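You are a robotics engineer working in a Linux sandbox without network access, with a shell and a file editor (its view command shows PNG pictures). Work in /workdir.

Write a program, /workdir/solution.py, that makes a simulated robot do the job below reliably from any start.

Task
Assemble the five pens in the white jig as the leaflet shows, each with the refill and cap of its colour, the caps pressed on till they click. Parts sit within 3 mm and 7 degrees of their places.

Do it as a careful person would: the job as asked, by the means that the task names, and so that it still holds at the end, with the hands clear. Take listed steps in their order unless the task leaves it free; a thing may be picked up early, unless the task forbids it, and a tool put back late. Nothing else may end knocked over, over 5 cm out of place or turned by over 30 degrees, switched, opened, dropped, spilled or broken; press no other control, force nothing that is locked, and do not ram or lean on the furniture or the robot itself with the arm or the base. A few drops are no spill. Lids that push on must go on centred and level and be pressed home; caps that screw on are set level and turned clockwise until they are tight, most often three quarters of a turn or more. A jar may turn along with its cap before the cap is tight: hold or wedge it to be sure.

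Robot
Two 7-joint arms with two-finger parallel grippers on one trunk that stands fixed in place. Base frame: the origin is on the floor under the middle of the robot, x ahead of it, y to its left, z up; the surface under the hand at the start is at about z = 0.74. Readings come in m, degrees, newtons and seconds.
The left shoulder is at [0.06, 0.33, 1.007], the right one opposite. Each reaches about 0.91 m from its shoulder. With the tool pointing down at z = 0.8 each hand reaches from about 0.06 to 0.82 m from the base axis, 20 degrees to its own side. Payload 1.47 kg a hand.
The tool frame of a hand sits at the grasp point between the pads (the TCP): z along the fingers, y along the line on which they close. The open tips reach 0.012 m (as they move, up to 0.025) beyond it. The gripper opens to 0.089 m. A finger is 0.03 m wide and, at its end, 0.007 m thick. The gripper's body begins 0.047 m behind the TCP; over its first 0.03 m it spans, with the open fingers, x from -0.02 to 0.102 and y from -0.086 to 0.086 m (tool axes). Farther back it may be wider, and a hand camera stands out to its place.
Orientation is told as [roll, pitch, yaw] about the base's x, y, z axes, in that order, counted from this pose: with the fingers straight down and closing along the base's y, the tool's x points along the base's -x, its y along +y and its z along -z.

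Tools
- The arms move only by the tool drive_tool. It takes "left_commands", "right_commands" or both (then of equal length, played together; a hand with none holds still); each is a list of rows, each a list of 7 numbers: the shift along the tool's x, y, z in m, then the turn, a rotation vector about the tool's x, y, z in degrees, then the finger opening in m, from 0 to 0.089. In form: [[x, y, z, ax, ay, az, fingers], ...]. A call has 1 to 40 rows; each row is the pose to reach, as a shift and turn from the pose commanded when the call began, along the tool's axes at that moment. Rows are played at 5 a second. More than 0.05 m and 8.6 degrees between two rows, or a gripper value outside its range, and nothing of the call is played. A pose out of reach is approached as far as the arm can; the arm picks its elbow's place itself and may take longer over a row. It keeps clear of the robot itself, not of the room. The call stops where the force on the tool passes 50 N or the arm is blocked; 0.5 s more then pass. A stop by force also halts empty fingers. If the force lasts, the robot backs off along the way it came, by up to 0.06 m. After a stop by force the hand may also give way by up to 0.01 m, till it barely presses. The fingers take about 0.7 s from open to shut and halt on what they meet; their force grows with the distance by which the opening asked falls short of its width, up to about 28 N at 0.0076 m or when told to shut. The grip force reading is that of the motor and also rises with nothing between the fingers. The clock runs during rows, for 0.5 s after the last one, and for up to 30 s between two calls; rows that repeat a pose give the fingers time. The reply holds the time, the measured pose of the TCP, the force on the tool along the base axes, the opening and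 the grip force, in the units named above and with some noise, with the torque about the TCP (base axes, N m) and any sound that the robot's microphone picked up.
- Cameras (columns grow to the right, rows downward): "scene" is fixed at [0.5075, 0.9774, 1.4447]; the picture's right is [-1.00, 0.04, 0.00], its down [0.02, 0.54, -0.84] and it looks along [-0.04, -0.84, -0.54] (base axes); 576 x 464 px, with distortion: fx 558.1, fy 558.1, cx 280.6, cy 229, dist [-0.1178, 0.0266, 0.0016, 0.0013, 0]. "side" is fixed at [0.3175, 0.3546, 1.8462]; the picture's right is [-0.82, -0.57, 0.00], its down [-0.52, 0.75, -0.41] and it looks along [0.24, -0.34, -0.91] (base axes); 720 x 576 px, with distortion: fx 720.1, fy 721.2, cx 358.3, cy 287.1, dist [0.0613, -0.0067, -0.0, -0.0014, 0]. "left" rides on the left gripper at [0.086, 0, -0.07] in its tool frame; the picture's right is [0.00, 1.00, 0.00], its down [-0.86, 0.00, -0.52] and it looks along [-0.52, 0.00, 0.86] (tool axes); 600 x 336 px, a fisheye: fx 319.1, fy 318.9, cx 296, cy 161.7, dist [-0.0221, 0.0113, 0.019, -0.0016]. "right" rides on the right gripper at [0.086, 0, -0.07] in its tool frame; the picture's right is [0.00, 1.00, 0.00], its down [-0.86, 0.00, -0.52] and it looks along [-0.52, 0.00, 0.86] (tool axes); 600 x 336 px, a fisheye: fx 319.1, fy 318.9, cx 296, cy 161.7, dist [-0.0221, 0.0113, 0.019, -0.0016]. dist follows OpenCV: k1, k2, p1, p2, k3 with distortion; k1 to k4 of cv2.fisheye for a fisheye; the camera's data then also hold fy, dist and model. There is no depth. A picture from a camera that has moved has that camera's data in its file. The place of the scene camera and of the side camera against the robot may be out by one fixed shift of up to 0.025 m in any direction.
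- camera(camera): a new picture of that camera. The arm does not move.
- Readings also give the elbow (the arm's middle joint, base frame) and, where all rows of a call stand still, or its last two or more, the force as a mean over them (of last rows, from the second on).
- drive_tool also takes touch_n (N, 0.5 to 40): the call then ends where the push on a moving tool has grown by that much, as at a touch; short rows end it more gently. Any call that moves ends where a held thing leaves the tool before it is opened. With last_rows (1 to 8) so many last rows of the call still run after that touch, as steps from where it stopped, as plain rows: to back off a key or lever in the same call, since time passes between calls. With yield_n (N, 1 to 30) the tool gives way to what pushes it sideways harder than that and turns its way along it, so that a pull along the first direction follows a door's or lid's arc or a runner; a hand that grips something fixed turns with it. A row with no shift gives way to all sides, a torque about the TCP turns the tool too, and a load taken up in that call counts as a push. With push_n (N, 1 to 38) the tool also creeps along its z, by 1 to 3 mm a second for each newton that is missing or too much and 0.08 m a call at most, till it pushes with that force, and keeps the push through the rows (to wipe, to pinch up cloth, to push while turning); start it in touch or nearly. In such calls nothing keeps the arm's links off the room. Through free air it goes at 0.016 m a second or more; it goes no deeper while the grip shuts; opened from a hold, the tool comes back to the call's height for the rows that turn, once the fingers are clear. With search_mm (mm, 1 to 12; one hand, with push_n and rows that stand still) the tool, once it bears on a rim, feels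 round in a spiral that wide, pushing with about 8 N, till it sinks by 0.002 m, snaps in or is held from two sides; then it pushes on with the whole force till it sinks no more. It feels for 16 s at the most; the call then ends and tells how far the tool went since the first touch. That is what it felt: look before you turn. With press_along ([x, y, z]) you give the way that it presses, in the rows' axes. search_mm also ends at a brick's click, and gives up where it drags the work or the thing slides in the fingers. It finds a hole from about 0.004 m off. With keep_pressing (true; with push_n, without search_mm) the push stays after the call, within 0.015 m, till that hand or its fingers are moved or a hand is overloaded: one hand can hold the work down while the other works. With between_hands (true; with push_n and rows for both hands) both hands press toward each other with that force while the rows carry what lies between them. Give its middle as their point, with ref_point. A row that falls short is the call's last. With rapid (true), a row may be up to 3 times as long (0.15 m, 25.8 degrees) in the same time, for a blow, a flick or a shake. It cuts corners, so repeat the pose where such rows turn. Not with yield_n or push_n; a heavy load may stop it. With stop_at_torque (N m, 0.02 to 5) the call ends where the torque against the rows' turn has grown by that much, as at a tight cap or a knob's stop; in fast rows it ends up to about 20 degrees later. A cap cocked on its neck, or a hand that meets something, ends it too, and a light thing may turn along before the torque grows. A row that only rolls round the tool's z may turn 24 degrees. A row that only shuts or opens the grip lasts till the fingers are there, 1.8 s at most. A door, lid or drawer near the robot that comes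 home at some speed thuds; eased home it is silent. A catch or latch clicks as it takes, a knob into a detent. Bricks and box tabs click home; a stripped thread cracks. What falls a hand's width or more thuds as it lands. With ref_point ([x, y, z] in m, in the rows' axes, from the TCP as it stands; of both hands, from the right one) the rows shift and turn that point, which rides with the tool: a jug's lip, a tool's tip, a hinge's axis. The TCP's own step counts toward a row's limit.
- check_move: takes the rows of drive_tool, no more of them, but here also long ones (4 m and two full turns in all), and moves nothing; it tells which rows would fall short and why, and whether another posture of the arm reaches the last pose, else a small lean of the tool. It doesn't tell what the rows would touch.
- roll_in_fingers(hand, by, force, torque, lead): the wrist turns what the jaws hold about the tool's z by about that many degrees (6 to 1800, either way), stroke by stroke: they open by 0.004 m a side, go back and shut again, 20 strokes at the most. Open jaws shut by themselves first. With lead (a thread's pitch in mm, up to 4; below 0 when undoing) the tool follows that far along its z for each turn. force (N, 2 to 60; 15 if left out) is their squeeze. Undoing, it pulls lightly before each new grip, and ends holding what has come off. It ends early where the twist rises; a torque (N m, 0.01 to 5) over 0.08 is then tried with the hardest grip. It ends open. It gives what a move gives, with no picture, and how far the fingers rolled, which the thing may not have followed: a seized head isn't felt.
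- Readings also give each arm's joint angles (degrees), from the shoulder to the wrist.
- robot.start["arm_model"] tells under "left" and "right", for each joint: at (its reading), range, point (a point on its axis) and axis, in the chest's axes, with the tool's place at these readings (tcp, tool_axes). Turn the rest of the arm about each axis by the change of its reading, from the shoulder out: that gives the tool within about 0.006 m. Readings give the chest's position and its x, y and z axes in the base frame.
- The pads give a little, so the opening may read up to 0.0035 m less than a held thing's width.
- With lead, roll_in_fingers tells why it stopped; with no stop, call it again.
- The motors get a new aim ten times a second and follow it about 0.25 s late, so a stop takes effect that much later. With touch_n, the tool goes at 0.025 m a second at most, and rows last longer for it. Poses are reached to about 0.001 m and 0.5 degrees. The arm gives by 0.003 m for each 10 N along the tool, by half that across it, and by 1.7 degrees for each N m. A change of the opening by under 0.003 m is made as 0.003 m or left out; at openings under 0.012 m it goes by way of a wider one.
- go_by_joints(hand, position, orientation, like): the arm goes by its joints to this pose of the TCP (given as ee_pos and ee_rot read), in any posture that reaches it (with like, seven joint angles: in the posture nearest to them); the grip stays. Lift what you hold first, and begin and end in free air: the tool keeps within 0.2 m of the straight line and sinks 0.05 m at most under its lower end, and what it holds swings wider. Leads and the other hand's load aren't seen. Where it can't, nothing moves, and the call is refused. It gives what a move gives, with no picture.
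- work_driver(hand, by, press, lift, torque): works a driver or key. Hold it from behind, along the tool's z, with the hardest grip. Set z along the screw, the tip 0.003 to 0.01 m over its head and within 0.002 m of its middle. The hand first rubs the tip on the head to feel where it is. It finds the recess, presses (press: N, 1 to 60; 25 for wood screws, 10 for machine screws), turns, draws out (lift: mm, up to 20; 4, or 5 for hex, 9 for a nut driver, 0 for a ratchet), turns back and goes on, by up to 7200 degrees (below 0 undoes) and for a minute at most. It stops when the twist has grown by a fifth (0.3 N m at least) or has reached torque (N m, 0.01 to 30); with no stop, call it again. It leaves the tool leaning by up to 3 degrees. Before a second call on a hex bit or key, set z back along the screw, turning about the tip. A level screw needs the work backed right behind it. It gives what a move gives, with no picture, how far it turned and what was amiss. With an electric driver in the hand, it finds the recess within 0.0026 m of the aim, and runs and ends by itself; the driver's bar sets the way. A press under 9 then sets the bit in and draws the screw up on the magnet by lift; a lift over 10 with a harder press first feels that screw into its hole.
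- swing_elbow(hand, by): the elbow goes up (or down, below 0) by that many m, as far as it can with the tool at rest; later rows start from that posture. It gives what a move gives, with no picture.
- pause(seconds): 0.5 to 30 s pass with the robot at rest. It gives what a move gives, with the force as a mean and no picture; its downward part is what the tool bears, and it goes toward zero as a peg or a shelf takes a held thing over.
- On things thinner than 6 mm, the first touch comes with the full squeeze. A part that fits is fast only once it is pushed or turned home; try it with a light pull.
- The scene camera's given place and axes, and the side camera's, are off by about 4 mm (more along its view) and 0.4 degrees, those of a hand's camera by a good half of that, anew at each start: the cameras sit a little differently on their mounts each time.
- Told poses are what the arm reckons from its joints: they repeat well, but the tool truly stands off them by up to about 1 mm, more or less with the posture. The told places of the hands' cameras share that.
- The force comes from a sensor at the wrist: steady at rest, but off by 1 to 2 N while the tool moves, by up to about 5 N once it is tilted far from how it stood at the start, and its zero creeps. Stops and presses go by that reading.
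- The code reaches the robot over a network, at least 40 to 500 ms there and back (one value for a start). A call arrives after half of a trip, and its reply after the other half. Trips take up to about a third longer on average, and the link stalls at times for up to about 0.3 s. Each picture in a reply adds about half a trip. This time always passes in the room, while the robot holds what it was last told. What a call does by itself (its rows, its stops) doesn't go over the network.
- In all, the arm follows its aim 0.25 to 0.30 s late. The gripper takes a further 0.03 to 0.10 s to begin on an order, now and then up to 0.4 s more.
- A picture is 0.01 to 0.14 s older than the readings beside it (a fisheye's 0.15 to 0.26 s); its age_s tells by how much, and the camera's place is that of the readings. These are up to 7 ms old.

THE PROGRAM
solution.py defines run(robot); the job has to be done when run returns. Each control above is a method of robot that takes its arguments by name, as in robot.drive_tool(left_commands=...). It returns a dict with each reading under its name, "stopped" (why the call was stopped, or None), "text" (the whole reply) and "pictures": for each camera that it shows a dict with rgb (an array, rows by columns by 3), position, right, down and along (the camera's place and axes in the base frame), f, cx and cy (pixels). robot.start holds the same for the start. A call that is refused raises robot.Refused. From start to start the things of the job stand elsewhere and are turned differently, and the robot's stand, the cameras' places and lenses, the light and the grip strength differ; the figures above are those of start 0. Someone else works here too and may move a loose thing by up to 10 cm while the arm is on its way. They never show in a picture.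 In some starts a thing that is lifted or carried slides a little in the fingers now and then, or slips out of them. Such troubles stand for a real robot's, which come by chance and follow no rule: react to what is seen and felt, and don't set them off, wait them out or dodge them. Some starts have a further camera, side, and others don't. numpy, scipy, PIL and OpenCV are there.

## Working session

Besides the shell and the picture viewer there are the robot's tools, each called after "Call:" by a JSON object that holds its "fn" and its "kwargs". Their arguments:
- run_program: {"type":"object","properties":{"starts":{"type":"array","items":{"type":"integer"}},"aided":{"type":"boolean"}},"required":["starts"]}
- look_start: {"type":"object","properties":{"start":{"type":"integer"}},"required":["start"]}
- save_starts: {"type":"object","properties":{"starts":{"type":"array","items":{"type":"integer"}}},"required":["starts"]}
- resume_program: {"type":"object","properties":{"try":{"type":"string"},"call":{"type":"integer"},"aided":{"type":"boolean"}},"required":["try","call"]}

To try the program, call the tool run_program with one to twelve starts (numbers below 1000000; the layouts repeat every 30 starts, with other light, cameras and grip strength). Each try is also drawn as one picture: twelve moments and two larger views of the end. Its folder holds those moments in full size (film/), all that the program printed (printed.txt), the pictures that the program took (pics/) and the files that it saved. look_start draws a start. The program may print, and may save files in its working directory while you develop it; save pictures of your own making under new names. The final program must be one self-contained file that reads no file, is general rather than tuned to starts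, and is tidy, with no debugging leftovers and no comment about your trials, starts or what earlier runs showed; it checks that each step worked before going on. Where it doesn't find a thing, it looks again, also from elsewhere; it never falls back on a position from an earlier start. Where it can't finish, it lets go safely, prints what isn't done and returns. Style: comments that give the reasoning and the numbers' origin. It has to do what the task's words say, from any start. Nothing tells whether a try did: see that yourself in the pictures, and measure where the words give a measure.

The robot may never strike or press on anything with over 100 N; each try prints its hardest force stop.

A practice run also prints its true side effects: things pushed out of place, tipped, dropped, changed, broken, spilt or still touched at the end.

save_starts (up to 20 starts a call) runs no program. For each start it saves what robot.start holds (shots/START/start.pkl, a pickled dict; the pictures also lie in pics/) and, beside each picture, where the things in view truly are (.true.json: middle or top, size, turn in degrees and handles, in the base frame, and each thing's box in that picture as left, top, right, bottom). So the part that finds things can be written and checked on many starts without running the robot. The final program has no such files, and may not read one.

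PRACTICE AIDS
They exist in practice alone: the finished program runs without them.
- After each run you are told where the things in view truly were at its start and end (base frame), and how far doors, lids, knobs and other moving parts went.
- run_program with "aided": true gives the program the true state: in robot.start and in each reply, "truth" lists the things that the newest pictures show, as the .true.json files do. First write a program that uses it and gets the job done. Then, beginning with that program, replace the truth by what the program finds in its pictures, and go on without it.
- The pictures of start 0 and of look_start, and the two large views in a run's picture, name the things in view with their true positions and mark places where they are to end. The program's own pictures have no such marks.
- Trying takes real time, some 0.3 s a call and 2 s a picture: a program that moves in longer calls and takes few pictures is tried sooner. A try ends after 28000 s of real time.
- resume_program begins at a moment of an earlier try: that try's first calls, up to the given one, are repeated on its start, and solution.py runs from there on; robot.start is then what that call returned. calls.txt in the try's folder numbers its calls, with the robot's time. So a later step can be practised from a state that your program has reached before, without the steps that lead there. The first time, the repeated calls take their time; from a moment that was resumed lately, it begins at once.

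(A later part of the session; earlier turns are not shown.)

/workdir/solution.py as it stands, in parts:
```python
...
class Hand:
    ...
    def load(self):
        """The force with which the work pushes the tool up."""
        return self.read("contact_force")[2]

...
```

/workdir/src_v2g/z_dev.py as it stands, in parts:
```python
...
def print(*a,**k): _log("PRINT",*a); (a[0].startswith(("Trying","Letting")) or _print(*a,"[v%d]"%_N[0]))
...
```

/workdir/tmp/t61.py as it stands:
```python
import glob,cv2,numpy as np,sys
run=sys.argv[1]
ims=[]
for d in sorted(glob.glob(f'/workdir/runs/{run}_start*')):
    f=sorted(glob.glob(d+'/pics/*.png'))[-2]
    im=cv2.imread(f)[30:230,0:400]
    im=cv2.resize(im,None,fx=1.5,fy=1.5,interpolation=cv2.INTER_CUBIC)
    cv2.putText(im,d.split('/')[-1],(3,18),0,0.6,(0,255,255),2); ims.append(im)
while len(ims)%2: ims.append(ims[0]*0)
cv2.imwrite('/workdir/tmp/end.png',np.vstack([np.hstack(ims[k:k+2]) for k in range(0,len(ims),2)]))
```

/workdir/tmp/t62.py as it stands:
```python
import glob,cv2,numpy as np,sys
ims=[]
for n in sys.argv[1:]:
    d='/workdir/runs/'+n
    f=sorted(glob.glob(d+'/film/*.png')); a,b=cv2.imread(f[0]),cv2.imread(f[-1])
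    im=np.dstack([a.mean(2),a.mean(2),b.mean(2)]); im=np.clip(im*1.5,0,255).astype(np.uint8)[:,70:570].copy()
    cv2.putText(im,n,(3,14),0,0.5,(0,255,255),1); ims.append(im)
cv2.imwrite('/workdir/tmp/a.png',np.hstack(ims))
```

View /workdir/tmp/a.png

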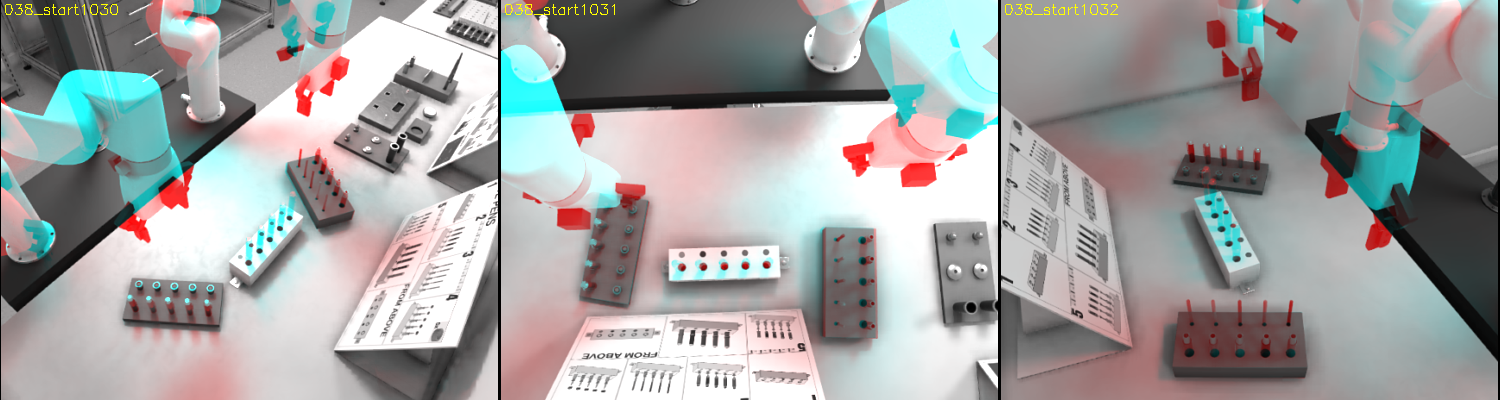

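Call:
{"fn": "run_program", "kwargs": {"starts": [1040,1041,1042,1043,1044,1045,1046,1047,1048,1049]}}

```text
start 1040: the program ran to its end; ended at 914 s after 446 calls; force stops 0; side effects: none; picture: runs/039_start1040/film.png
truly, at the start (base frame, m): pen barrel middle [0.75, 0.155, 0.789], turned -94.0 degrees; pen refill middle [0.667, 0.107, 0.795], turned -94.0 degrees; centre ring middle [0.541, -0.252, 0.768], turned -98.0 degrees; pen barrel middle [0.631, 0.163, 0.789], turned -94.0 degrees; pen refill middle [0.787, 0.099, 0.795], turned -94.0 degrees; centre ring middle [0.581, -0.257, 0.768], turned -98.0 degrees; pen barrel middle [0.79, 0.152, 0.789], turned -94.0 degrees; pen refill middle [0.707, 0.105, 0.795], turned -94.0 degrees; centre ring middle [0.62, -0.263, 0.768], turned -98.0 degrees; pen barrel middle [0.67, 0.16, 0.789], turned -94.0 degrees; pen refill middle [0.627, 0.11, 0.795], turned -94.0 degrees; centre ring middle [0.66, -0.268, 0.768], turned -98.0 degrees; pen barrel middle [0.71, 0.158, 0.789], turned -94.0 degrees; pen refill middle [0.748, 0.102, 0.795], turned -94.0 degrees; centre ring middle [0.7, -0.273, 0.768], turned -98.0 degrees; pen cap middle [0.615, -0.314, 0.784], turned -98.0 degrees
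truly, at the end (base frame, m): pen barrel middle [0.638, 0.01, 0.789], turned -111.0 degrees; pen refill middle [0.639, 0.01, 0.813], turned -77.0 degrees; centre ring middle [0.638, 0.01, 0.82], turned -97.0 degrees; pen barrel middle [0.639, -0.03, 0.789], turned -107.0 degrees; pen refill middle [0.639, -0.03, 0.813], turned -108.0 degrees; centre ring middle [0.639, -0.03, 0.82], turned -101.0 degrees; pen barrel middle [0.638, -0.07, 0.789], turned -126.0 degrees; pen refill middle [0.638, -0.07, 0.813], turned -109.0 degrees; centre ring middle [0.638, -0.069, 0.82], turned -102.0 degrees; pen barrel middle [0.638, -0.11, 0.789], turned -115.0 degrees; pen refill middle [0.639, -0.11, 0.813], turned -96.0 degrees; centre ring middle [0.638, -0.11, 0.82], turned -102.0 degrees; pen barrel middle [0.638, -0.15, 0.789], turned -115.0 degrees; pen refill middle [0.638, -0.15, 0.813], turned -112.0 degrees; centre ring middle [0.638, -0.15, 0.82], turned -75.0 degrees; pen cap middle [0.64, 0.01, 0.855], turned -89.0 degrees
All five pens are assembled.

start 1041: the program ran to its end; ended at 1263 s after 654 calls; force stops 0; side effects: none; picture: runs/039_start1041/film.png
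truly, at the start (base frame, m): pen barrel middle [0.553, 0.161, 0.789], turned -81.0 degrees; pen refill middle [0.483, 0.096, 0.795], turned -81.0 degrees; centre ring middle [0.425, -0.314, 0.768], turned -62.0 degrees; pen barrel middle [0.434, 0.142, 0.789], turned -81.0 degrees; pen refill middle [0.601, 0.115, 0.795], turned -81.0 degrees; centre ring middle [0.46, -0.295, 0.768], turned -62.0 degrees; pen barrel middle [0.592, 0.167, 0.789], turned -81.0 degrees; pen refill middle [0.522, 0.102, 0.795], turned -81.0 degrees; centre ring middle [0.496, -0.276, 0.768], turned -62.0 degrees; pen barrel middle [0.474, 0.148, 0.789], turned -81.0 degrees; pen refill middle [0.443, 0.089, 0.795], turned -81.0 degrees; centre ring middle [0.531, -0.257, 0.768], turned -62.0 degrees; pen barrel middle [0.513, 0.154, 0.789], turned -81.0 degrees; pen refill middle [0.562, 0.109, 0.795], turned -81.0 degrees; centre ring middle [0.566, -0.238, 0.768], turned -62.0 degrees; pen cap middle [0.522, -0.321, 0.784], turned -62.0 degrees
truly, at the end (base frame, m): pen barrel middle [0.538, 0.01, 0.789], turned -96.0 degrees; pen refill middle [0.538, 0.01, 0.813], turned -109.0 degrees; centre ring middle [0.538, 0.01, 0.82], turned -86.0 degrees; pen barrel middle [0.538, -0.03, 0.789], turned -84.0 degrees; pen refill middle [0.539, -0.03, 0.813], turned -87.0 degrees; centre ring middle [0.538, -0.03, 0.82], turned -88.0 degrees; pen barrel middle [0.538, -0.07, 0.789], turned -104.0 degrees; pen refill middle [0.538, -0.07, 0.813], turned -111.0 degrees; centre ring middle [0.538, -0.07, 0.82], turned -98.0 degrees; pen barrel middle [0.538, -0.11, 0.789], turned -107.0 degrees; pen refill middle [0.537, -0.11, 0.813], turned -92.0 degrees; centre ring middle [0.538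, -0.11, 0.82], turned -96.0 degrees; pen barrel middle [0.538, -0.15, 0.789], turned -119.0 degrees; pen refill middle [0.538, -0.15, 0.813], turned -116.0 degrees; centre ring middle [0.538, -0.15, 0.82], turned -69.0 degrees; pen cap middle [0.539, 0.01, 0.855], turned -89.0 degrees
Trying again: the barrel of pen 4 has slipped out of the fingers.
All five pens are assembled.

start 1042: the program ran to its end; ended at 955 s after 544 calls; force stops 0; side effects: none; picture: runs/039_start1042/film.png
truly, at the start (base frame, m): pen barrel middle [0.51, 0.254, 0.789], turned -109.0 degrees; pen refill middle [0.418, 0.229, 0.795], turned -109.0 degrees; centre ring middle [0.491, -0.114, 0.768], turned -112.0 degrees; pen barrel middle [0.397, 0.293, 0.789], turned -109.0 degrees; pen refill middle [0.531, 0.191, 0.795], turned -109.0 degrees; centre ring middle [0.528, -0.128, 0.768], turned -112.0 degrees; pen barrel middle [0.548, 0.241, 0.789], turned -109.0 degrees; pen refill middle [0.455, 0.216, 0.795], turned -109.0 degrees; centre ring middle [0.565, -0.143, 0.768], turned -112.0 degrees; pen barrel middle [0.434, 0.28, 0.789], turned -109.0 degrees; pen refill middle [0.38, 0.242, 0.795], turned -109.0 degrees; centre ring middle [0.602, -0.158, 0.768], turned -112.0 degrees; pen barrel middle [0.472, 0.267, 0.789], turned -109.0 degrees; pen refill middle [0.494, 0.203, 0.795], turned -109.0 degrees; centre ring middle [0.639, -0.173, 0.768], turned -112.0 degrees; pen cap middle [0.547, -0.192, 0.784], turned -112.0 degrees
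truly, at the end (base frame, m): pen barrel middle [0.538, 0.11, 0.789], turned -102.0 degrees; pen refill middle [0.537, 0.11, 0.813], turned -120.0 degrees; centre ring middle [0.537, 0.11, 0.82], turned -86.0 degrees; pen barrel middle [0.538, 0.07, 0.789], turned -102.0 degrees; pen refill middle [0.538, 0.07, 0.813], turned -120.0 degrees; centre ring middle [0.538, 0.07, 0.82], turned -171.0 degrees; pen barrel middle [0.538, 0.03, 0.789], turned -109.0 degrees; pen refill middle [0.539, 0.031, 0.813], turned -135.0 degrees; centre ring middle [0.538, 0.031, 0.82], turned -111.0 degrees; pen barrel middle [0.538, -0.01, 0.789], turned -97.0 degrees; pen refill middle [0.538, -0.01, 0.813], turned -127.0 degrees; centre ring middle [0.538, -0.01, 0.82], turned -105.0 degrees; pen barrel middle [0.538, -0.05, 0.789], turned -112.0 degrees; pen refill middle [0.537, -0.05, 0.813], turned -136.0 degrees; centre ring middle [0.538, -0.049, 0.82], turned -78.0 degrees; pen cap middle [0.537, 0.11, 0.855], turned -91.0 degrees
All five pens are assembled.

start 1043: the program ran to its end; ended at 963 s after 530 calls; force stops 0; side effects: none; picture: runs/039_start1043/film.png
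truly, at the start (base frame, m): pen barrel middle [0.495, 0.24, 0.789], turned -87.0 degrees; pen refill middle [0.418, 0.183, 0.795], turned -87.0 degrees; centre ring middle [0.49, -0.19, 0.768], turned -90.0 degrees; pen barrel middle [0.375, 0.234, 0.789], turned -87.0 degrees; pen refill middle [0.538, 0.189, 0.795], turned -87.0 degrees; centre ring middle [0.53, -0.19, 0.768], turned -90.0 degrees; pen barrel middle [0.535, 0.242, 0.789], turned -87.0 degrees; pen refill middle [0.458, 0.185, 0.795], turned -87.0 degrees; centre ring middle [0.57, -0.191, 0.768], turned -90.0 degrees; pen barrel middle [0.415, 0.236, 0.789], turned -87.0 degrees; pen refill middle [0.378, 0.181, 0.795], turned -87.0 degrees; centre ring middle [0.61, -0.191, 0.768], turned -90.0 degrees; pen barrel middle [0.455, 0.238, 0.789], turned -87.0 degrees; pen refill middle [0.498, 0.187, 0.795], turned -87.0 degrees; centre ring middle [0.65, -0.191, 0.768], turned -90.0 degrees; pen cap middle [0.571, -0.243, 0.784], turned -90.0 degrees
truly, at the end (base frame, m): pen barrel middle [0.538, 0.11, 0.789], turned -99.0 degrees; pen refill middle [0.537, 0.11, 0.813], turned -87.0 degrees; centre ring middle [0.538, 0.11, 0.82], turned -95.0 degrees; pen barrel middle [0.538, 0.07, 0.789], turned -87.0 degrees; pen refill middle [0.539, 0.07, 0.813], turned -89.0 degrees; centre ring middle [0.538, 0.069, 0.82], turned -93.0 degrees; pen barrel middle [0.538, 0.03, 0.789], turned -104.0 degrees; pen refill middle [0.538, 0.03, 0.813], turned -96.0 degrees; centre ring middle [0.538, 0.03, 0.82], turned -104.0 degrees; pen barrel middle [0.538, -0.01, 0.789], turned -103.0 degrees; pen refill middle [0.539, -0.01, 0.813], turned -104.0 degrees; centre ring middle [0.539, -0.01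, 0.82], turned -102.0 degrees; pen barrel middle [0.538, -0.05, 0.789], turned -109.0 degrees; pen refill middle [0.538, -0.05, 0.813], turned -98.0 degrees; centre ring middle [0.539, -0.049, 0.82], turned -109.0 degrees; pen cap middle [0.539, 0.11, 0.855], turned -89.0 degrees
Trying again: the barrel of pen 2 has slipped out of the fingers.
Trying again: the refill of pen 5 has slipped out of the fingers.
All five pens are assembled.

start 1044: the program ran to its end; ended at 957 s after 486 calls; force stops 0; side effects: none; picture: runs/039_start1044/film.png
truly, at the start (base frame, m): pen barrel middle [0.617, 0.267, 0.789], turned -107.0 degrees; pen refill middle [0.526, 0.24, 0.795], turned -107.0 degrees; centre ring middle [0.46, -0.142, 0.768], turned -78.0 degrees; pen barrel middle [0.503, 0.302, 0.789], turned -107.0 degrees; pen refill middle [0.64, 0.205, 0.795], turned -107.0 degrees; centre ring middle [0.499, -0.134, 0.768], turned -78.0 degrees; pen barrel middle [0.656, 0.255, 0.789], turned -107.0 degrees; pen refill middle [0.564, 0.228, 0.795], turned -107.0 degrees; centre ring middle [0.538, -0.126, 0.768], turned -78.0 degrees; pen barrel middle [0.541, 0.291, 0.789], turned -107.0 degrees; pen refill middle [0.487, 0.252, 0.795], turned -107.0 degrees; centre ring middle [0.578, -0.118, 0.768], turned -78.0 degrees; pen barrel middle [0.579, 0.279, 0.789], turned -107.0 degrees; pen refill middle [0.603, 0.216, 0.795], turned -107.0 degrees; centre ring middle [0.617, -0.11, 0.768], turned -78.0 degrees; pen cap middle [0.551, -0.177, 0.784], turned -78.0 degrees
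truly, at the end (base frame, m): pen barrel middle [0.538, 0.11, 0.789], turned -112.0 degrees; pen refill middle [0.539, 0.109, 0.813], turned -116.0 degrees; centre ring middle [0.539, 0.11, 0.82], turned -93.0 degrees; pen barrel middle [0.538, 0.07, 0.789], turned -109.0 degrees; pen refill middle [0.539, 0.07, 0.813], turned -114.0 degrees; centre ring middle [0.538, 0.07, 0.82], turned -109.0 degrees; pen barrel middle [0.538, 0.03, 0.789], turned -113.0 degrees; pen refill middle [0.538, 0.03, 0.813], turned -120.0 degrees; centre ring middle [0.538, 0.03, 0.82], turned -102.0 degrees; pen barrel middle [0.538, -0.01, 0.789], turned -118.0 degrees; pen refill middle [0.539, -0.011, 0.813], turned -122.0 degrees; centre ring middle [0.539, -0.011, 0.82], turned -97.0 degrees; pen barrel middle [0.538, -0.05, 0.789], turned -118.0 degrees; pen refill middle [0.538, -0.05, 0.813], turned -126.0 degrees; centre ring middle [0.538, -0.05, 0.82], turned -63.0 degrees; pen cap middle [0.54, 0.11, 0.855], turned -89.0 degrees
All five pens are assembled.

start 1045: the program ran to its end; ended at 923 s after 492 calls; force stops 0; side effects: none; picture: runs/039_start1045/film.png
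truly, at the start (base frame, m): pen barrel middle [0.485, 0.194, 0.789], turned -128.0 degrees; pen refill middle [0.39, 0.201, 0.795], turned -128.0 degrees; centre ring middle [0.484, -0.223, 0.768], turned -92.0 degrees; pen barrel middle [0.391, 0.268, 0.789], turned -128.0 degrees; pen refill middle [0.485, 0.128, 0.795], turned -128.0 degrees; centre ring middle [0.524, -0.225, 0.768], turned -92.0 degrees; pen barrel middle [0.517, 0.17, 0.789], turned -128.0 degrees; pen refill middle [0.422, 0.177, 0.795], turned -128.0 degrees; centre ring middle [0.564, -0.227, 0.768], turned -92.0 degrees; pen barrel middle [0.422, 0.243, 0.789], turned -128.0 degrees; pen refill middle [0.358, 0.226, 0.795], turned -128.0 degrees; centre ring middle [0.604, -0.228, 0.768], turned -92.0 degrees; pen barrel middle [0.454, 0.219, 0.789], turned -128.0 degrees; pen refill middle [0.454, 0.152, 0.795], turned -128.0 degrees; centre ring middle [0.644, -0.23, 0.768], turned -92.0 degrees; pen cap middle [0.563, -0.279, 0.784], turned -92.0 degrees
truly, at the end (base frame, m): pen barrel middle [0.538, 0.06, 0.789], turned -100.0 degrees; pen refill middle [0.539, 0.06, 0.813], turned -125.0 degrees; centre ring middle [0.539, 0.06, 0.82], turned -96.0 degrees; pen barrel middle [0.538, 0.02, 0.789], turned -106.0 degrees; pen refill middle [0.538, 0.02, 0.813], turned -125.0 degrees; centre ring middle [0.538, 0.02, 0.82], turned -102.0 degrees; pen barrel middle [0.538, -0.02, 0.789], turned -121.0 degrees; pen refill middle [0.538, -0.02, 0.813], turned -135.0 degrees; centre ring middle [0.538, -0.02, 0.82], turned -103.0 degrees; pen barrel middle [0.538, -0.06, 0.789], turned -111.0 degrees; pen refill middle [0.538, -0.06, 0.813], turned -157.0 degrees; centre ring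 middle [0.538, -0.06, 0.82], turned -107.0 degrees; pen barrel middle [0.538, -0.099, 0.789], turned -116.0 degrees; pen refill middle [0.538, -0.1, 0.813], turned -139.0 degrees; centre ring middle [0.538, -0.1, 0.82], turned -107.0 degrees; pen cap middle [0.54, 0.06, 0.855], turned -89.0 degrees
All five pens are assembled.

start 1046: the program ran to its end; ended at 969 s after 481 calls; force stops 0; side effects: none; picture: runs/039_start1046/film.png
truly, at the start (base frame, m): pen barrel middle [0.661, 0.147, 0.789], turned -97.0 degrees; pen refill middle [0.575, 0.104, 0.795], turned -97.0 degrees; centre ring middle [0.548, -0.282, 0.768], turned -62.0 degrees; pen barrel middle [0.542, 0.162, 0.789], turned -97.0 degrees; pen refill middle [0.694, 0.089, 0.795], turned -97.0 degrees; centre ring middle [0.584, -0.263, 0.768], turned -62.0 degrees; pen barrel middle [0.701, 0.142, 0.789], turned -97.0 degrees; pen refill middle [0.615, 0.099, 0.795], turned -97.0 degrees; centre ring middle [0.619, -0.244, 0.768], turned -62.0 degrees; pen barrel middle [0.582, 0.157, 0.789], turned -97.0 degrees; pen refill middle [0.535, 0.11, 0.795], turned -97.0 degrees; centre ring middle [0.654, -0.226, 0.768], turned -62.0 degrees; pen barrel middle [0.621, 0.152, 0.789], turned -97.0 degrees; pen refill middle [0.655, 0.094, 0.795], turned -97.0 degrees; centre ring middle [0.69, -0.207, 0.768], turned -62.0 degrees; pen cap middle [0.645, -0.29, 0.784], turned -62.0 degrees
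truly, at the end (base frame, m): pen barrel middle [0.638, 0.01, 0.789], turned -96.0 degrees; pen refill middle [0.639, 0.01, 0.813], turned -92.0 degrees; centre ring middle [0.638, 0.01, 0.82], turned -91.0 degrees; pen barrel middle [0.638, -0.03, 0.789], turned -106.0 degrees; pen refill middle [0.638, -0.03, 0.813], turned -104.0 degrees; centre ring middle [0.638, -0.03, 0.82], turned -103.0 degrees; pen barrel middle [0.638, -0.07, 0.789], turned -120.0 degrees; pen refill middle [0.639, -0.07, 0.813], turned -114.0 degrees; centre ring middle [0.638, -0.07, 0.82], turned -102.0 degrees; pen barrel middle [0.638, -0.11, 0.789], turned -120.0 degrees; pen refill middle [0.639, -0.111, 0.813], turned -90.0 degrees; centre ring middle [0.638, -0.11, 0.82], turned -101.0 degrees; pen barrel middle [0.638, -0.15, 0.789], turned -124.0 degrees; pen refill middle [0.638, -0.15, 0.813], turned -109.0 degrees; centre ring middle [0.638, -0.15, 0.82], turned -101.0 degrees; pen cap middle [0.64, 0.01, 0.855], turned -89.0 degrees
All five pens are assembled.

start 1047: the program ran to its end; ended at 828 s after 467 calls; force stops 0; side effects: none; picture: runs/039_start1047/film.png
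truly, at the start (base frame, m): pen barrel middle [0.667, 0.227, 0.789], turned -65.0 degrees; pen refill middle [0.617, 0.145, 0.795], turned -65.0 degrees; centre ring middle [0.613, -0.217, 0.768], turned -84.0 degrees; pen barrel middle [0.558, 0.177, 0.789], turned -65.0 degrees; pen refill middle [0.726, 0.196, 0.795], turned -65.0 degrees; centre ring middle [0.652, -0.213, 0.768], turned -84.0 degrees; pen barrel middle [0.704, 0.244, 0.789], turned -65.0 degrees; pen refill middle [0.653, 0.162, 0.795], turned -65.0 degrees; centre ring middle [0.692, -0.208, 0.768], turned -84.0 degrees; pen barrel middle [0.595, 0.194, 0.789], turned -65.0 degrees; pen refill middle [0.58, 0.129, 0.795], turned -65.0 degrees; centre ring middle [0.732, -0.204, 0.768], turned -84.0 degrees; pen barrel middle [0.631, 0.21, 0.789], turned -65.0 degrees; pen refill middle [0.69, 0.179, 0.795], turned -65.0 degrees; centre ring middle [0.772, -0.199, 0.768], turned -84.0 degrees; pen cap middle [0.699, -0.26, 0.784], turned -84.0 degrees
truly, at the end (base frame, m): pen barrel middle [0.688, 0.06, 0.789], turned -80.0 degrees; pen refill middle [0.688, 0.06, 0.813], turned -71.0 degrees; centre ring middle [0.688, 0.06, 0.82], turned -98.0 degrees; pen barrel middle [0.688, 0.02, 0.789], turned -70.0 degrees; pen refill middle [0.688, 0.02, 0.813], turned -93.0 degrees; centre ring middle [0.688, 0.02, 0.82], turned 36.0 degrees; pen barrel middle [0.688, -0.02, 0.789], turned -91.0 degrees; pen refill middle [0.688, -0.02, 0.813], turned -76.0 degrees; centre ring middle [0.688, -0.02, 0.82], turned -78.0 degrees; pen barrel middle [0.688, -0.06, 0.789], turned -75.0 degrees; pen refill middle [0.688, -0.06, 0.813], turned -63.0 degrees; centre ring middle [0.688, -0.059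, 0.82], turned -108.0 degrees; pen barrel middle [0.688, -0.1, 0.789], turned -103.0 degrees; pen refill middle [0.688, -0.1, 0.813], turned -96.0 degrees; centre ring middle [0.688, -0.099, 0.82], turned -108.0 degrees; pen cap middle [0.69, 0.06, 0.855], turned -90.0 degrees
All five pens are assembled.

start 1048: the program ran to its end; ended at 985 s after 549 calls; force stops 0; side effects: none; picture: runs/039_start1048/film.png
truly, at the start (base frame, m): pen barrel middle [0.681, 0.197, 0.789], turned -65.0 degrees; pen refill middle [0.631, 0.116, 0.795], turned -65.0 degrees; centre ring middle [0.601, -0.278, 0.768], turned -77.0 degrees; pen barrel middle [0.572, 0.147, 0.789], turned -65.0 degrees; pen refill middle [0.74, 0.166, 0.795], turned -65.0 degrees; centre ring middle [0.64, -0.269, 0.768], turned -77.0 degrees; pen barrel middle [0.717, 0.214, 0.789], turned -65.0 degrees; pen refill middle [0.667, 0.132, 0.795], turned -65.0 degrees; centre ring middle [0.679, -0.26, 0.768], turned -77.0 degrees; pen barrel middle [0.608, 0.164, 0.789], turned -65.0 degrees; pen refill middle [0.594, 0.099, 0.795], turned -65.0 degrees; centre ring middle [0.717, -0.25, 0.768], turned -77.0 degrees; pen barrel middle [0.644, 0.181, 0.789], turned -65.0 degrees; pen refill middle [0.704, 0.15, 0.795], turned -65.0 degrees; centre ring middle [0.756, -0.241, 0.768], turned -77.0 degrees; pen cap middle [0.692, -0.31, 0.784], turned -77.0 degrees
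truly, at the end (base frame, m): pen barrel middle [0.688, 0.01, 0.789], turned -84.0 degrees; pen refill middle [0.688, 0.01, 0.813], turned -55.0 degrees; centre ring middle [0.688, 0.01, 0.82], turned -93.0 degrees; pen barrel middle [0.688, -0.03, 0.789], turned -80.0 degrees; pen refill middle [0.689, -0.03, 0.813], turned -85.0 degrees; centre ring middle [0.688, -0.03, 0.82], turned -78.0 degrees; pen barrel middle [0.688, -0.07, 0.789], turned -89.0 degrees; pen refill middle [0.689, -0.071, 0.813], turned -60.0 degrees; centre ring middle [0.688, -0.07, 0.82], turned -101.0 degrees; pen barrel middle [0.688, -0.11, 0.789], turned 29.0 degrees; pen refill middle [0.689, -0.11, 0.813], turned -63.0 degrees; centre ring middle [0.688, -0.111, 0.82], turned -108.0 degrees; pen barrel middle [0.688, -0.15, 0.789], turned -81.0 degrees; pen refill middle [0.688, -0.15, 0.813], turned -52.0 degrees; centre ring middle [0.688, -0.15, 0.82], turned -107.0 degrees; pen cap middle [0.689, 0.01, 0.855], turned -91.0 degrees
Trying again: the barrel of pen 4 has slipped out of the fingers.
All five pens are assembled.

start 1049: the program ran to its end; ended at 1011 s after 594 calls; force stops 0; side effects: none; picture: runs/039_start1049/film.png
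truly, at the start (base frame, m): pen barrel middle [0.626, 0.185, 0.789], turned -124.0 degrees; pen refill middle [0.53, 0.186, 0.795], turned -124.0 degrees; centre ring middle [0.388, -0.199, 0.768], turned -118.0 degrees; pen barrel middle [0.527, 0.253, 0.789], turned -124.0 degrees; pen refill middle [0.63, 0.119, 0.795], turned -124.0 degrees; centre ring middle [0.424, -0.218, 0.768], turned -118.0 degrees; pen barrel middle [0.659, 0.163, 0.789], turned -124.0 degrees; pen refill middle [0.563, 0.164, 0.795], turned -124.0 degrees; centre ring middle [0.459, -0.237, 0.768], turned -118.0 degrees; pen barrel middle [0.56, 0.23, 0.789], turned -124.0 degrees; pen refill middle [0.497, 0.209, 0.795], turned -124.0 degrees; centre ring middle [0.494, -0.255, 0.768], turned -118.0 degrees; pen barrel middle [0.593, 0.208, 0.789], turned -124.0 degrees; pen refill middle [0.597, 0.141, 0.795], turned -124.0 degrees; centre ring middle [0.53, -0.274, 0.768], turned -118.0 degrees; pen cap middle [0.436, -0.283, 0.784], turned -118.0 degrees
truly, at the end (base frame, m): pen barrel middle [0.538, 0.01, 0.789], turned -108.0 degrees; pen refill middle [0.538, 0.01, 0.813], turned -135.0 degrees; centre ring middle [0.538, 0.01, 0.82], turned -102.0 degrees; pen barrel middle [0.538, -0.03, 0.789], turned -109.0 degrees; pen refill middle [0.538, -0.03, 0.813], turned -121.0 degrees; centre ring middle [0.538, -0.03, 0.82], turned -167.0 degrees; pen barrel middle [0.538, -0.07, 0.789], turned -115.0 degrees; pen refill middle [0.538, -0.07, 0.813], turned -145.0 degrees; centre ring middle [0.538, -0.07, 0.82], turned -98.0 degrees; pen barrel middle [0.538, -0.11, 0.789], turned -118.0 degrees; pen refill middle [0.539, -0.11, 0.813], turned -147.0 degrees; centre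 ring middle [0.539, -0.109, 0.82], turned -100.0 degrees; pen barrel middle [0.538, -0.15, 0.789], turned -129.0 degrees; pen refill middle [0.537, -0.15, 0.813], turned -160.0 degrees; centre ring middle [0.537, -0.15, 0.82], turned -79.0 degrees; pen cap middle [0.54, 0.01, 0.855], turned -89.0 degrees
All five pens are assembled.
```

```bash
cd /workdir && python3 tmp/t61.py 039; python3 tmp/t62.py 039_start1041 039_start1043 039_start1048; md5sum solution.py final_a.py runs/039_start1049/solution.py; cat runs/03[789]_*/printed.txt | sort | uniq -c; grep -l "Trying again" runs/03[789]_*/printed.txt
```

```text
42d3de9ab612e2f18b743079e074ffd0  solution.py
42d3de9ab612e2f18b743079e074ffd0  final_a.py
42d3de9ab612e2f18b743079e074ffd0  runs/039_start1049/solution.py
     30 All five pens are assembled.
      1 Trying again: the barrel of pen 1 has slipped out of the fingers.
      1 Trying again: the barrel of pen 2 has slipped out of the fingers.
      2 Trying again: the barrel of pen 4 has slipped out of the fingers.
      2 Trying again: the barrel of pen 5 has slipped out of the fingers.
      1 Trying again: the refill of pen 3 has slipped out of the fingers.
      3 Trying again: the refill of pen 5 has slipped out of the fingers.
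runs/037_start1023/printed.txt
runs/038_start1030/printed.txt
runs/038_start1031/printed.txt
runs/038_start1032/printed.txt
runs/039_start1041/printed.txt
runs/039_start1043/printed.txt
runs/039_start1048/printed.txt
```

View /workdir/tmp/end.png

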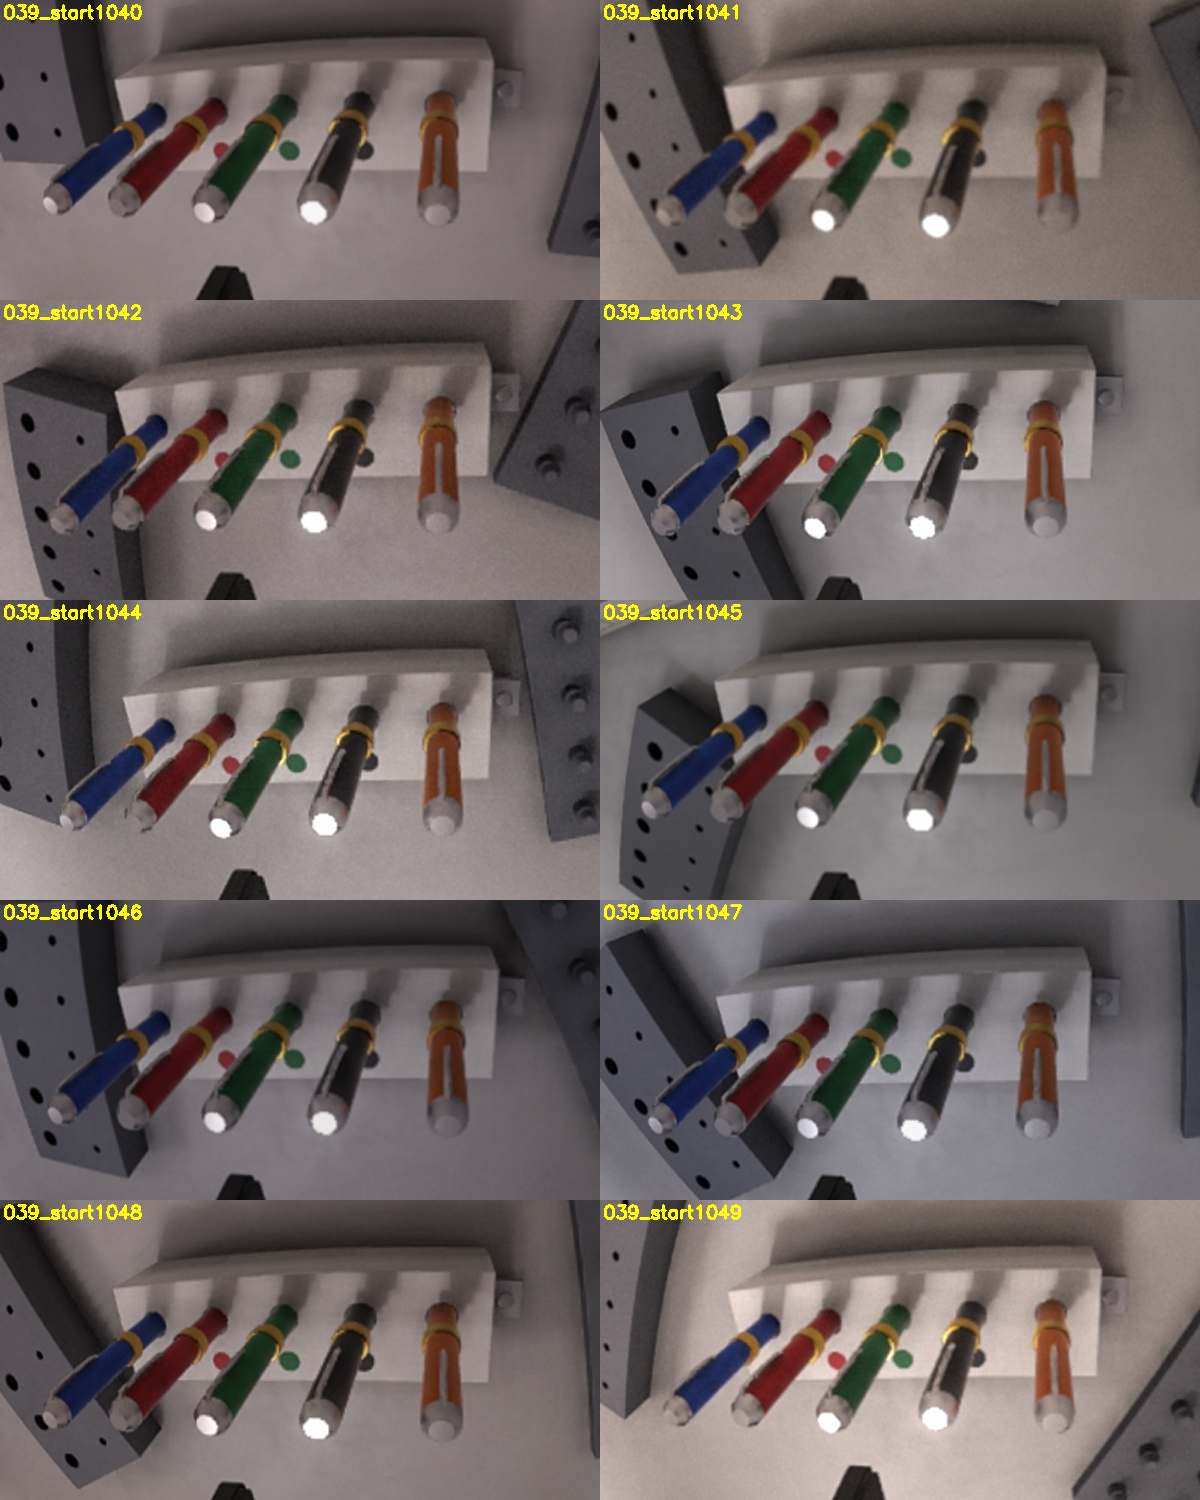

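View /workdir/tmp/a.png

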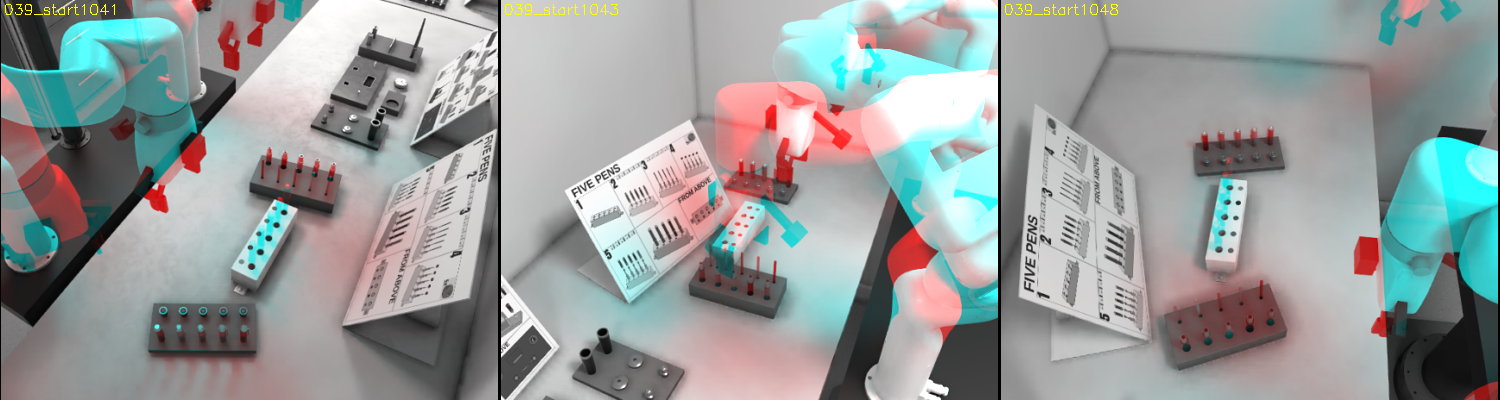

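View /workdir/runs/039_start1043/film.png

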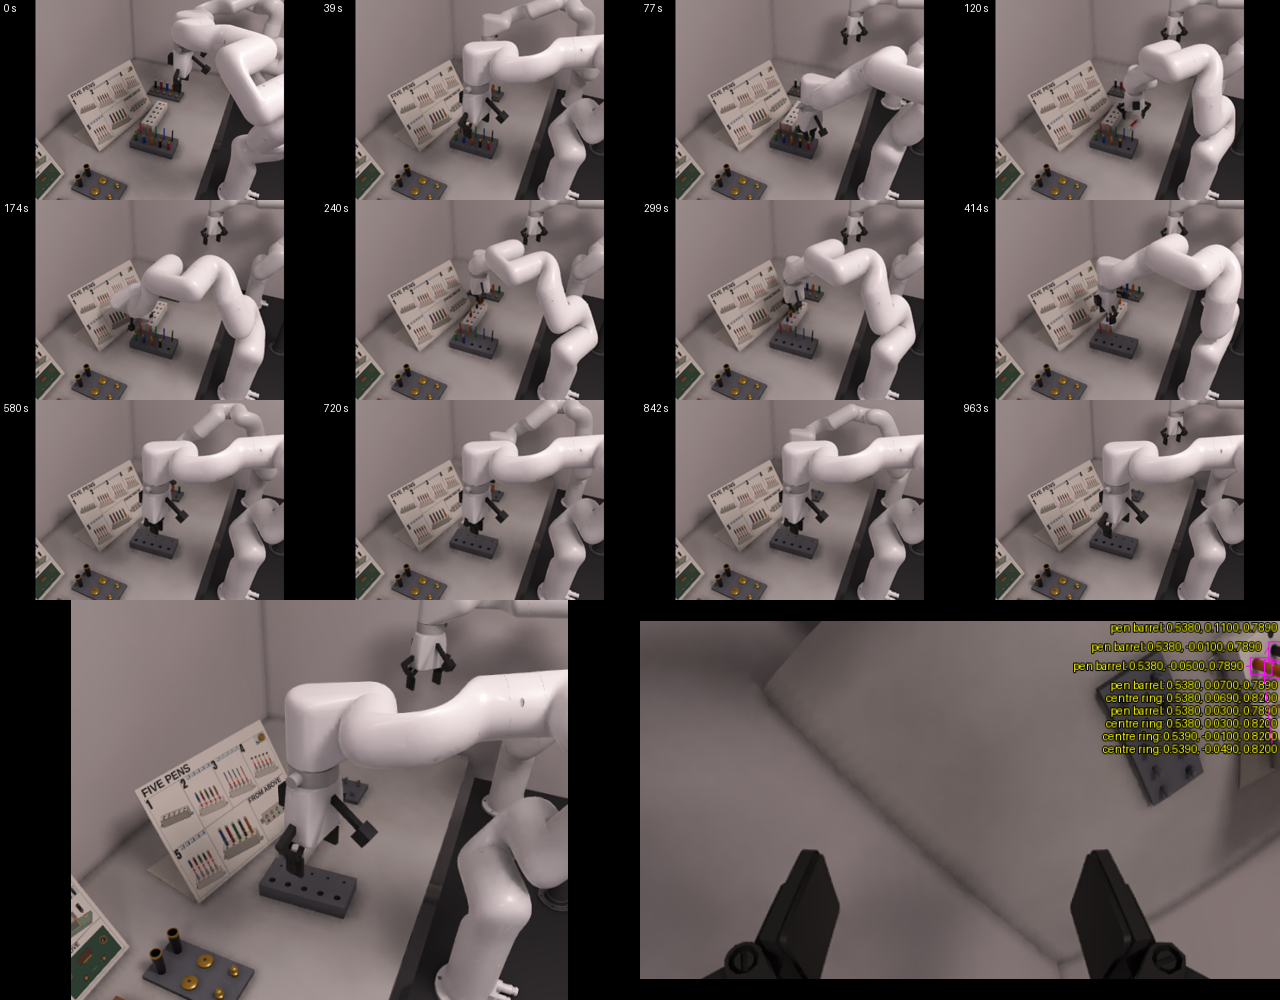

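```bash
cd /workdir && ls runs/039_start1043/film; tail -8 runs/039_start1043/calls.txt; for d in runs/03[789]_*; do echo $d $(tail -3 $d/calls.txt | awk '{print $4}'); done; grep -n "def park" -A42 solution.py; grep -n "^def run" -A60 solution.py
```

```text
00_0s.png
01_39s.png
02_77s.png
03_120s.png
04_174s.png
05_240s.png
06_299s.png
07_414s.png
08_580s.png
09_720s.png
10_842s.png
11_963s.png
523 951.1 s drive_tool
524 951.2 s camera
525 954.5 s drive_tool
526 954.6 s camera
527 957.6 s drive_tool
528 957.7 s camera
529 959.8 s drive_tool
530 962.8 s go_by_joints
runs/037_start1020 camera drive_tool go_by_joints
runs/037_start1021 camera drive_tool go_by_joints
runs/037_start1022 camera drive_tool go_by_joints
runs/037_start1023 camera drive_tool go_by_joints
runs/037_start1024 camera drive_tool go_by_joints
runs/037_start1025 camera drive_tool go_by_joints
runs/037_start1026 camera drive_tool go_by_joints
runs/037_start1027 camera drive_tool go_by_joints
runs/037_start1028 camera drive_tool go_by_joints
runs/037_start1029 camera drive_tool go_by_joints
runs/038_start1030 camera drive_tool go_by_joints
runs/038_start1031 camera drive_tool go_by_joints
runs/038_start1032 camera drive_tool go_by_joints
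runs/038_start1033 camera drive_tool go_by_joints
runs/038_start1034 camera drive_tool go_by_joints
runs/038_start1035 camera drive_tool go_by_joints
runs/038_start1036 camera drive_tool go_by_joints
runs/038_start1037 camera drive_tool go_by_joints
runs/038_start1038 camera drive_tool go_by_joints
runs/038_start1039 camera drive_tool go_by_joints
runs/039_start1040 camera drive_tool go_by_joints
runs/039_start1041 camera drive_tool go_by_joints
runs/039_start1042 camera drive_tool go_by_joints
runs/039_start1043 camera drive_tool go_by_joints
runs/039_start1044 camera drive_tool go_by_joints
runs/039_start1045 camera drive_tool go_by_joints
runs/039_start1046 camera drive_tool go_by_joints
runs/039_start1047 camera drive_tool go_by_joints
runs/039_start1048 camera drive_tool go_by_joints
runs/039_start1049 camera drive_tool go_by_joints
1138:    def park(self):
1139-        """Get out of the other hand's way."""
1140-        if not self.parked:
1141-            if self.askew:          # on the direct way the elbow would sweep far out
1142-                self.straighten(READY)
1143-            self.straighten(PARK)
1144-            self.parked = True
1145-
1146-
1147-# ---------------------------------------------------------------- finding things
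1148-CLOSE = 55 * MM                     # with the TCP this far above a part, the camera still takes in all of it
1149-
1150-
1151-class Cell:
1152-    """The work place and what is known of it."""
1153-
1154-    def __init__(self, robot):
1155-        self.link = Link(robot)
1156-        self.left, self.right = self.hands = Hand(self.link, "left"), Hand(self.link, "right")
1157-        self.racks = {self.right: Rack((RING, CAP), TABLE + 14 * MM),
1158-                      self.left: Rack((BARREL, REFILL), TABLE + 36 * MM)}
1159-        self.parts = [part for rack in self.racks.values() for part in rack.parts]
1160-        self.jig = self.leaflet = None
1161-
1162-    def things(self, without=None):
1163-        """All whose place is known, but for one rack and what stands in it."""
1164-        racks = [rack for rack in self.racks.values() if rack.found and rack is not without]
1165-        return [self.jig, *racks, *(part for rack in racks for part in rack.stored),
1166-                *(part for part in self.parts if part.state in (LOOSE, SET))]
1167-
1168-    def obstacles(self, point, part=None):
1169-        """The solids near a point, but for the part to be gripped and what stands in line with the point."""
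1170-        def counts(solid):
1171-            if isinstance(solid, Cylinder) and solid.axis[2] > UPRIGHT:
1172-                if np.linalg.norm((solid.foot + (solid.low + solid.high) / 2 * solid.axis - point)[:2]) < 8 * MM:
1173-                    return False
1174-            return solid.distance(level(point, TABLE)[None])[0] < 0.2
1175-
1176-        # The leaflet leans back by 30 degrees. Its ends are not known, but no part lies under it. Where that
1177-        # caution has left no way to a fallen part, more room is assumed, and the hand finds out by touch.
1178-        leeway = np.interp(part.misses, (2, 6), (0.02, 0.08)) if part and part.state == LOOSE else 0.02
1179-        edge = self.jig.at(max(self.leaflet, self.jig.behind(point) + leeway), 0, TABLE)
1180-        leaflet = Cylinder(edge, turn(self.jig.yaw) @ [-0.866, 0, 0.5], -1, 0, 1)
1962:def run(robot):
1963-    job = Assembly(robot)
1964-    try:
1965-        undone = job.work()
1966-    except Trouble as trouble:
1967-        undone = [str(trouble)]
1968-    for hand in job.hands:
1969-        try:
1970-            hand.park()
1971-        except Trouble as trouble:
1972-            undone.append(f"the {hand.name} hand is not parked, as {trouble}")
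1973-    print("Not done: " + "; ".join(undone) + "." if undone else "All five pens are assembled.")
1974-
1975-
```

```bash
cd /workdir && grep -n "PARK\b\|READY\b" solution.py | head; sed -n 1118,1137p solution.py; python3 - <<'E'
import glob,json
fs=sorted(glob.glob('/workdir/runs/039_start1043/pics/*_left.json'))
print(fs[-1], json.load(open(fs[-1])).get('position'))
for f in sorted(glob.glob('/workdir/runs/039_start1043/pics/*_scene.json'))[:1]: print(json.load(open(f)))
E
```

```text
877:PARK = np.array([0.36, 0.40, 1.06])                 # where its hand waits, clear of the other arm
878:READY = np.array([0.50, 0.15, 1.06])                # here the upper arm stands upright, far from any wall
1105:            self.straighten(READY)
1142:                self.straighten(READY)
1143:            self.straighten(PARK)
        if wary and self.follow([goal], 8 * MM, touch_n=4):
            raise Trouble(f"the {self.name} hand met something above {goal.position.round(3)}")

    def grip(self, opening):
        self.held, self.asked = None, opening
        self.drive([[0] * 6])

    def straighten(self, place):
        """Go by the joints to a place high up, with the elbow up and the last joint wound as the plans expect."""
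        self.rise(1.0)
        self.tuck()
        place = place * [1, self.side, 1]
        bearing = float(self.bearing(place))
        joints = [-self.side * bearing, -20, 0, 125, 0, 80, self.side * 155]
        stopped = self.link.call("go_by_joints", hand=self.name, position=place.tolist(),
                                 orientation=[0, 0, bearing - 25], like=joints)
        if stopped:
            raise Trouble(f"the {self.name} arm was {stopped}")
        self.yaw, self.parked = bearing - 25, False

/workdir/runs/039_start1043/pics/559_left.json [0.5814, 0.0635, 1.0106]
{'position': [0.1317, 0.9375, 1.5807], 'right': [-0.9173, -0.3983, 0.0], 'down': [-0.2309, 0.5319, -0.8147], 'along': [0.3245, -0.7473, -0.5798], 'f': 558.1, 'cx': 280.6, 'cy': 229.0, 'fy': 558.1, 'dist': [-0.1178, 0.0266, 0.0016, 0.0013, 0], 'model': 'radial', 'age_s': 0.096}
```

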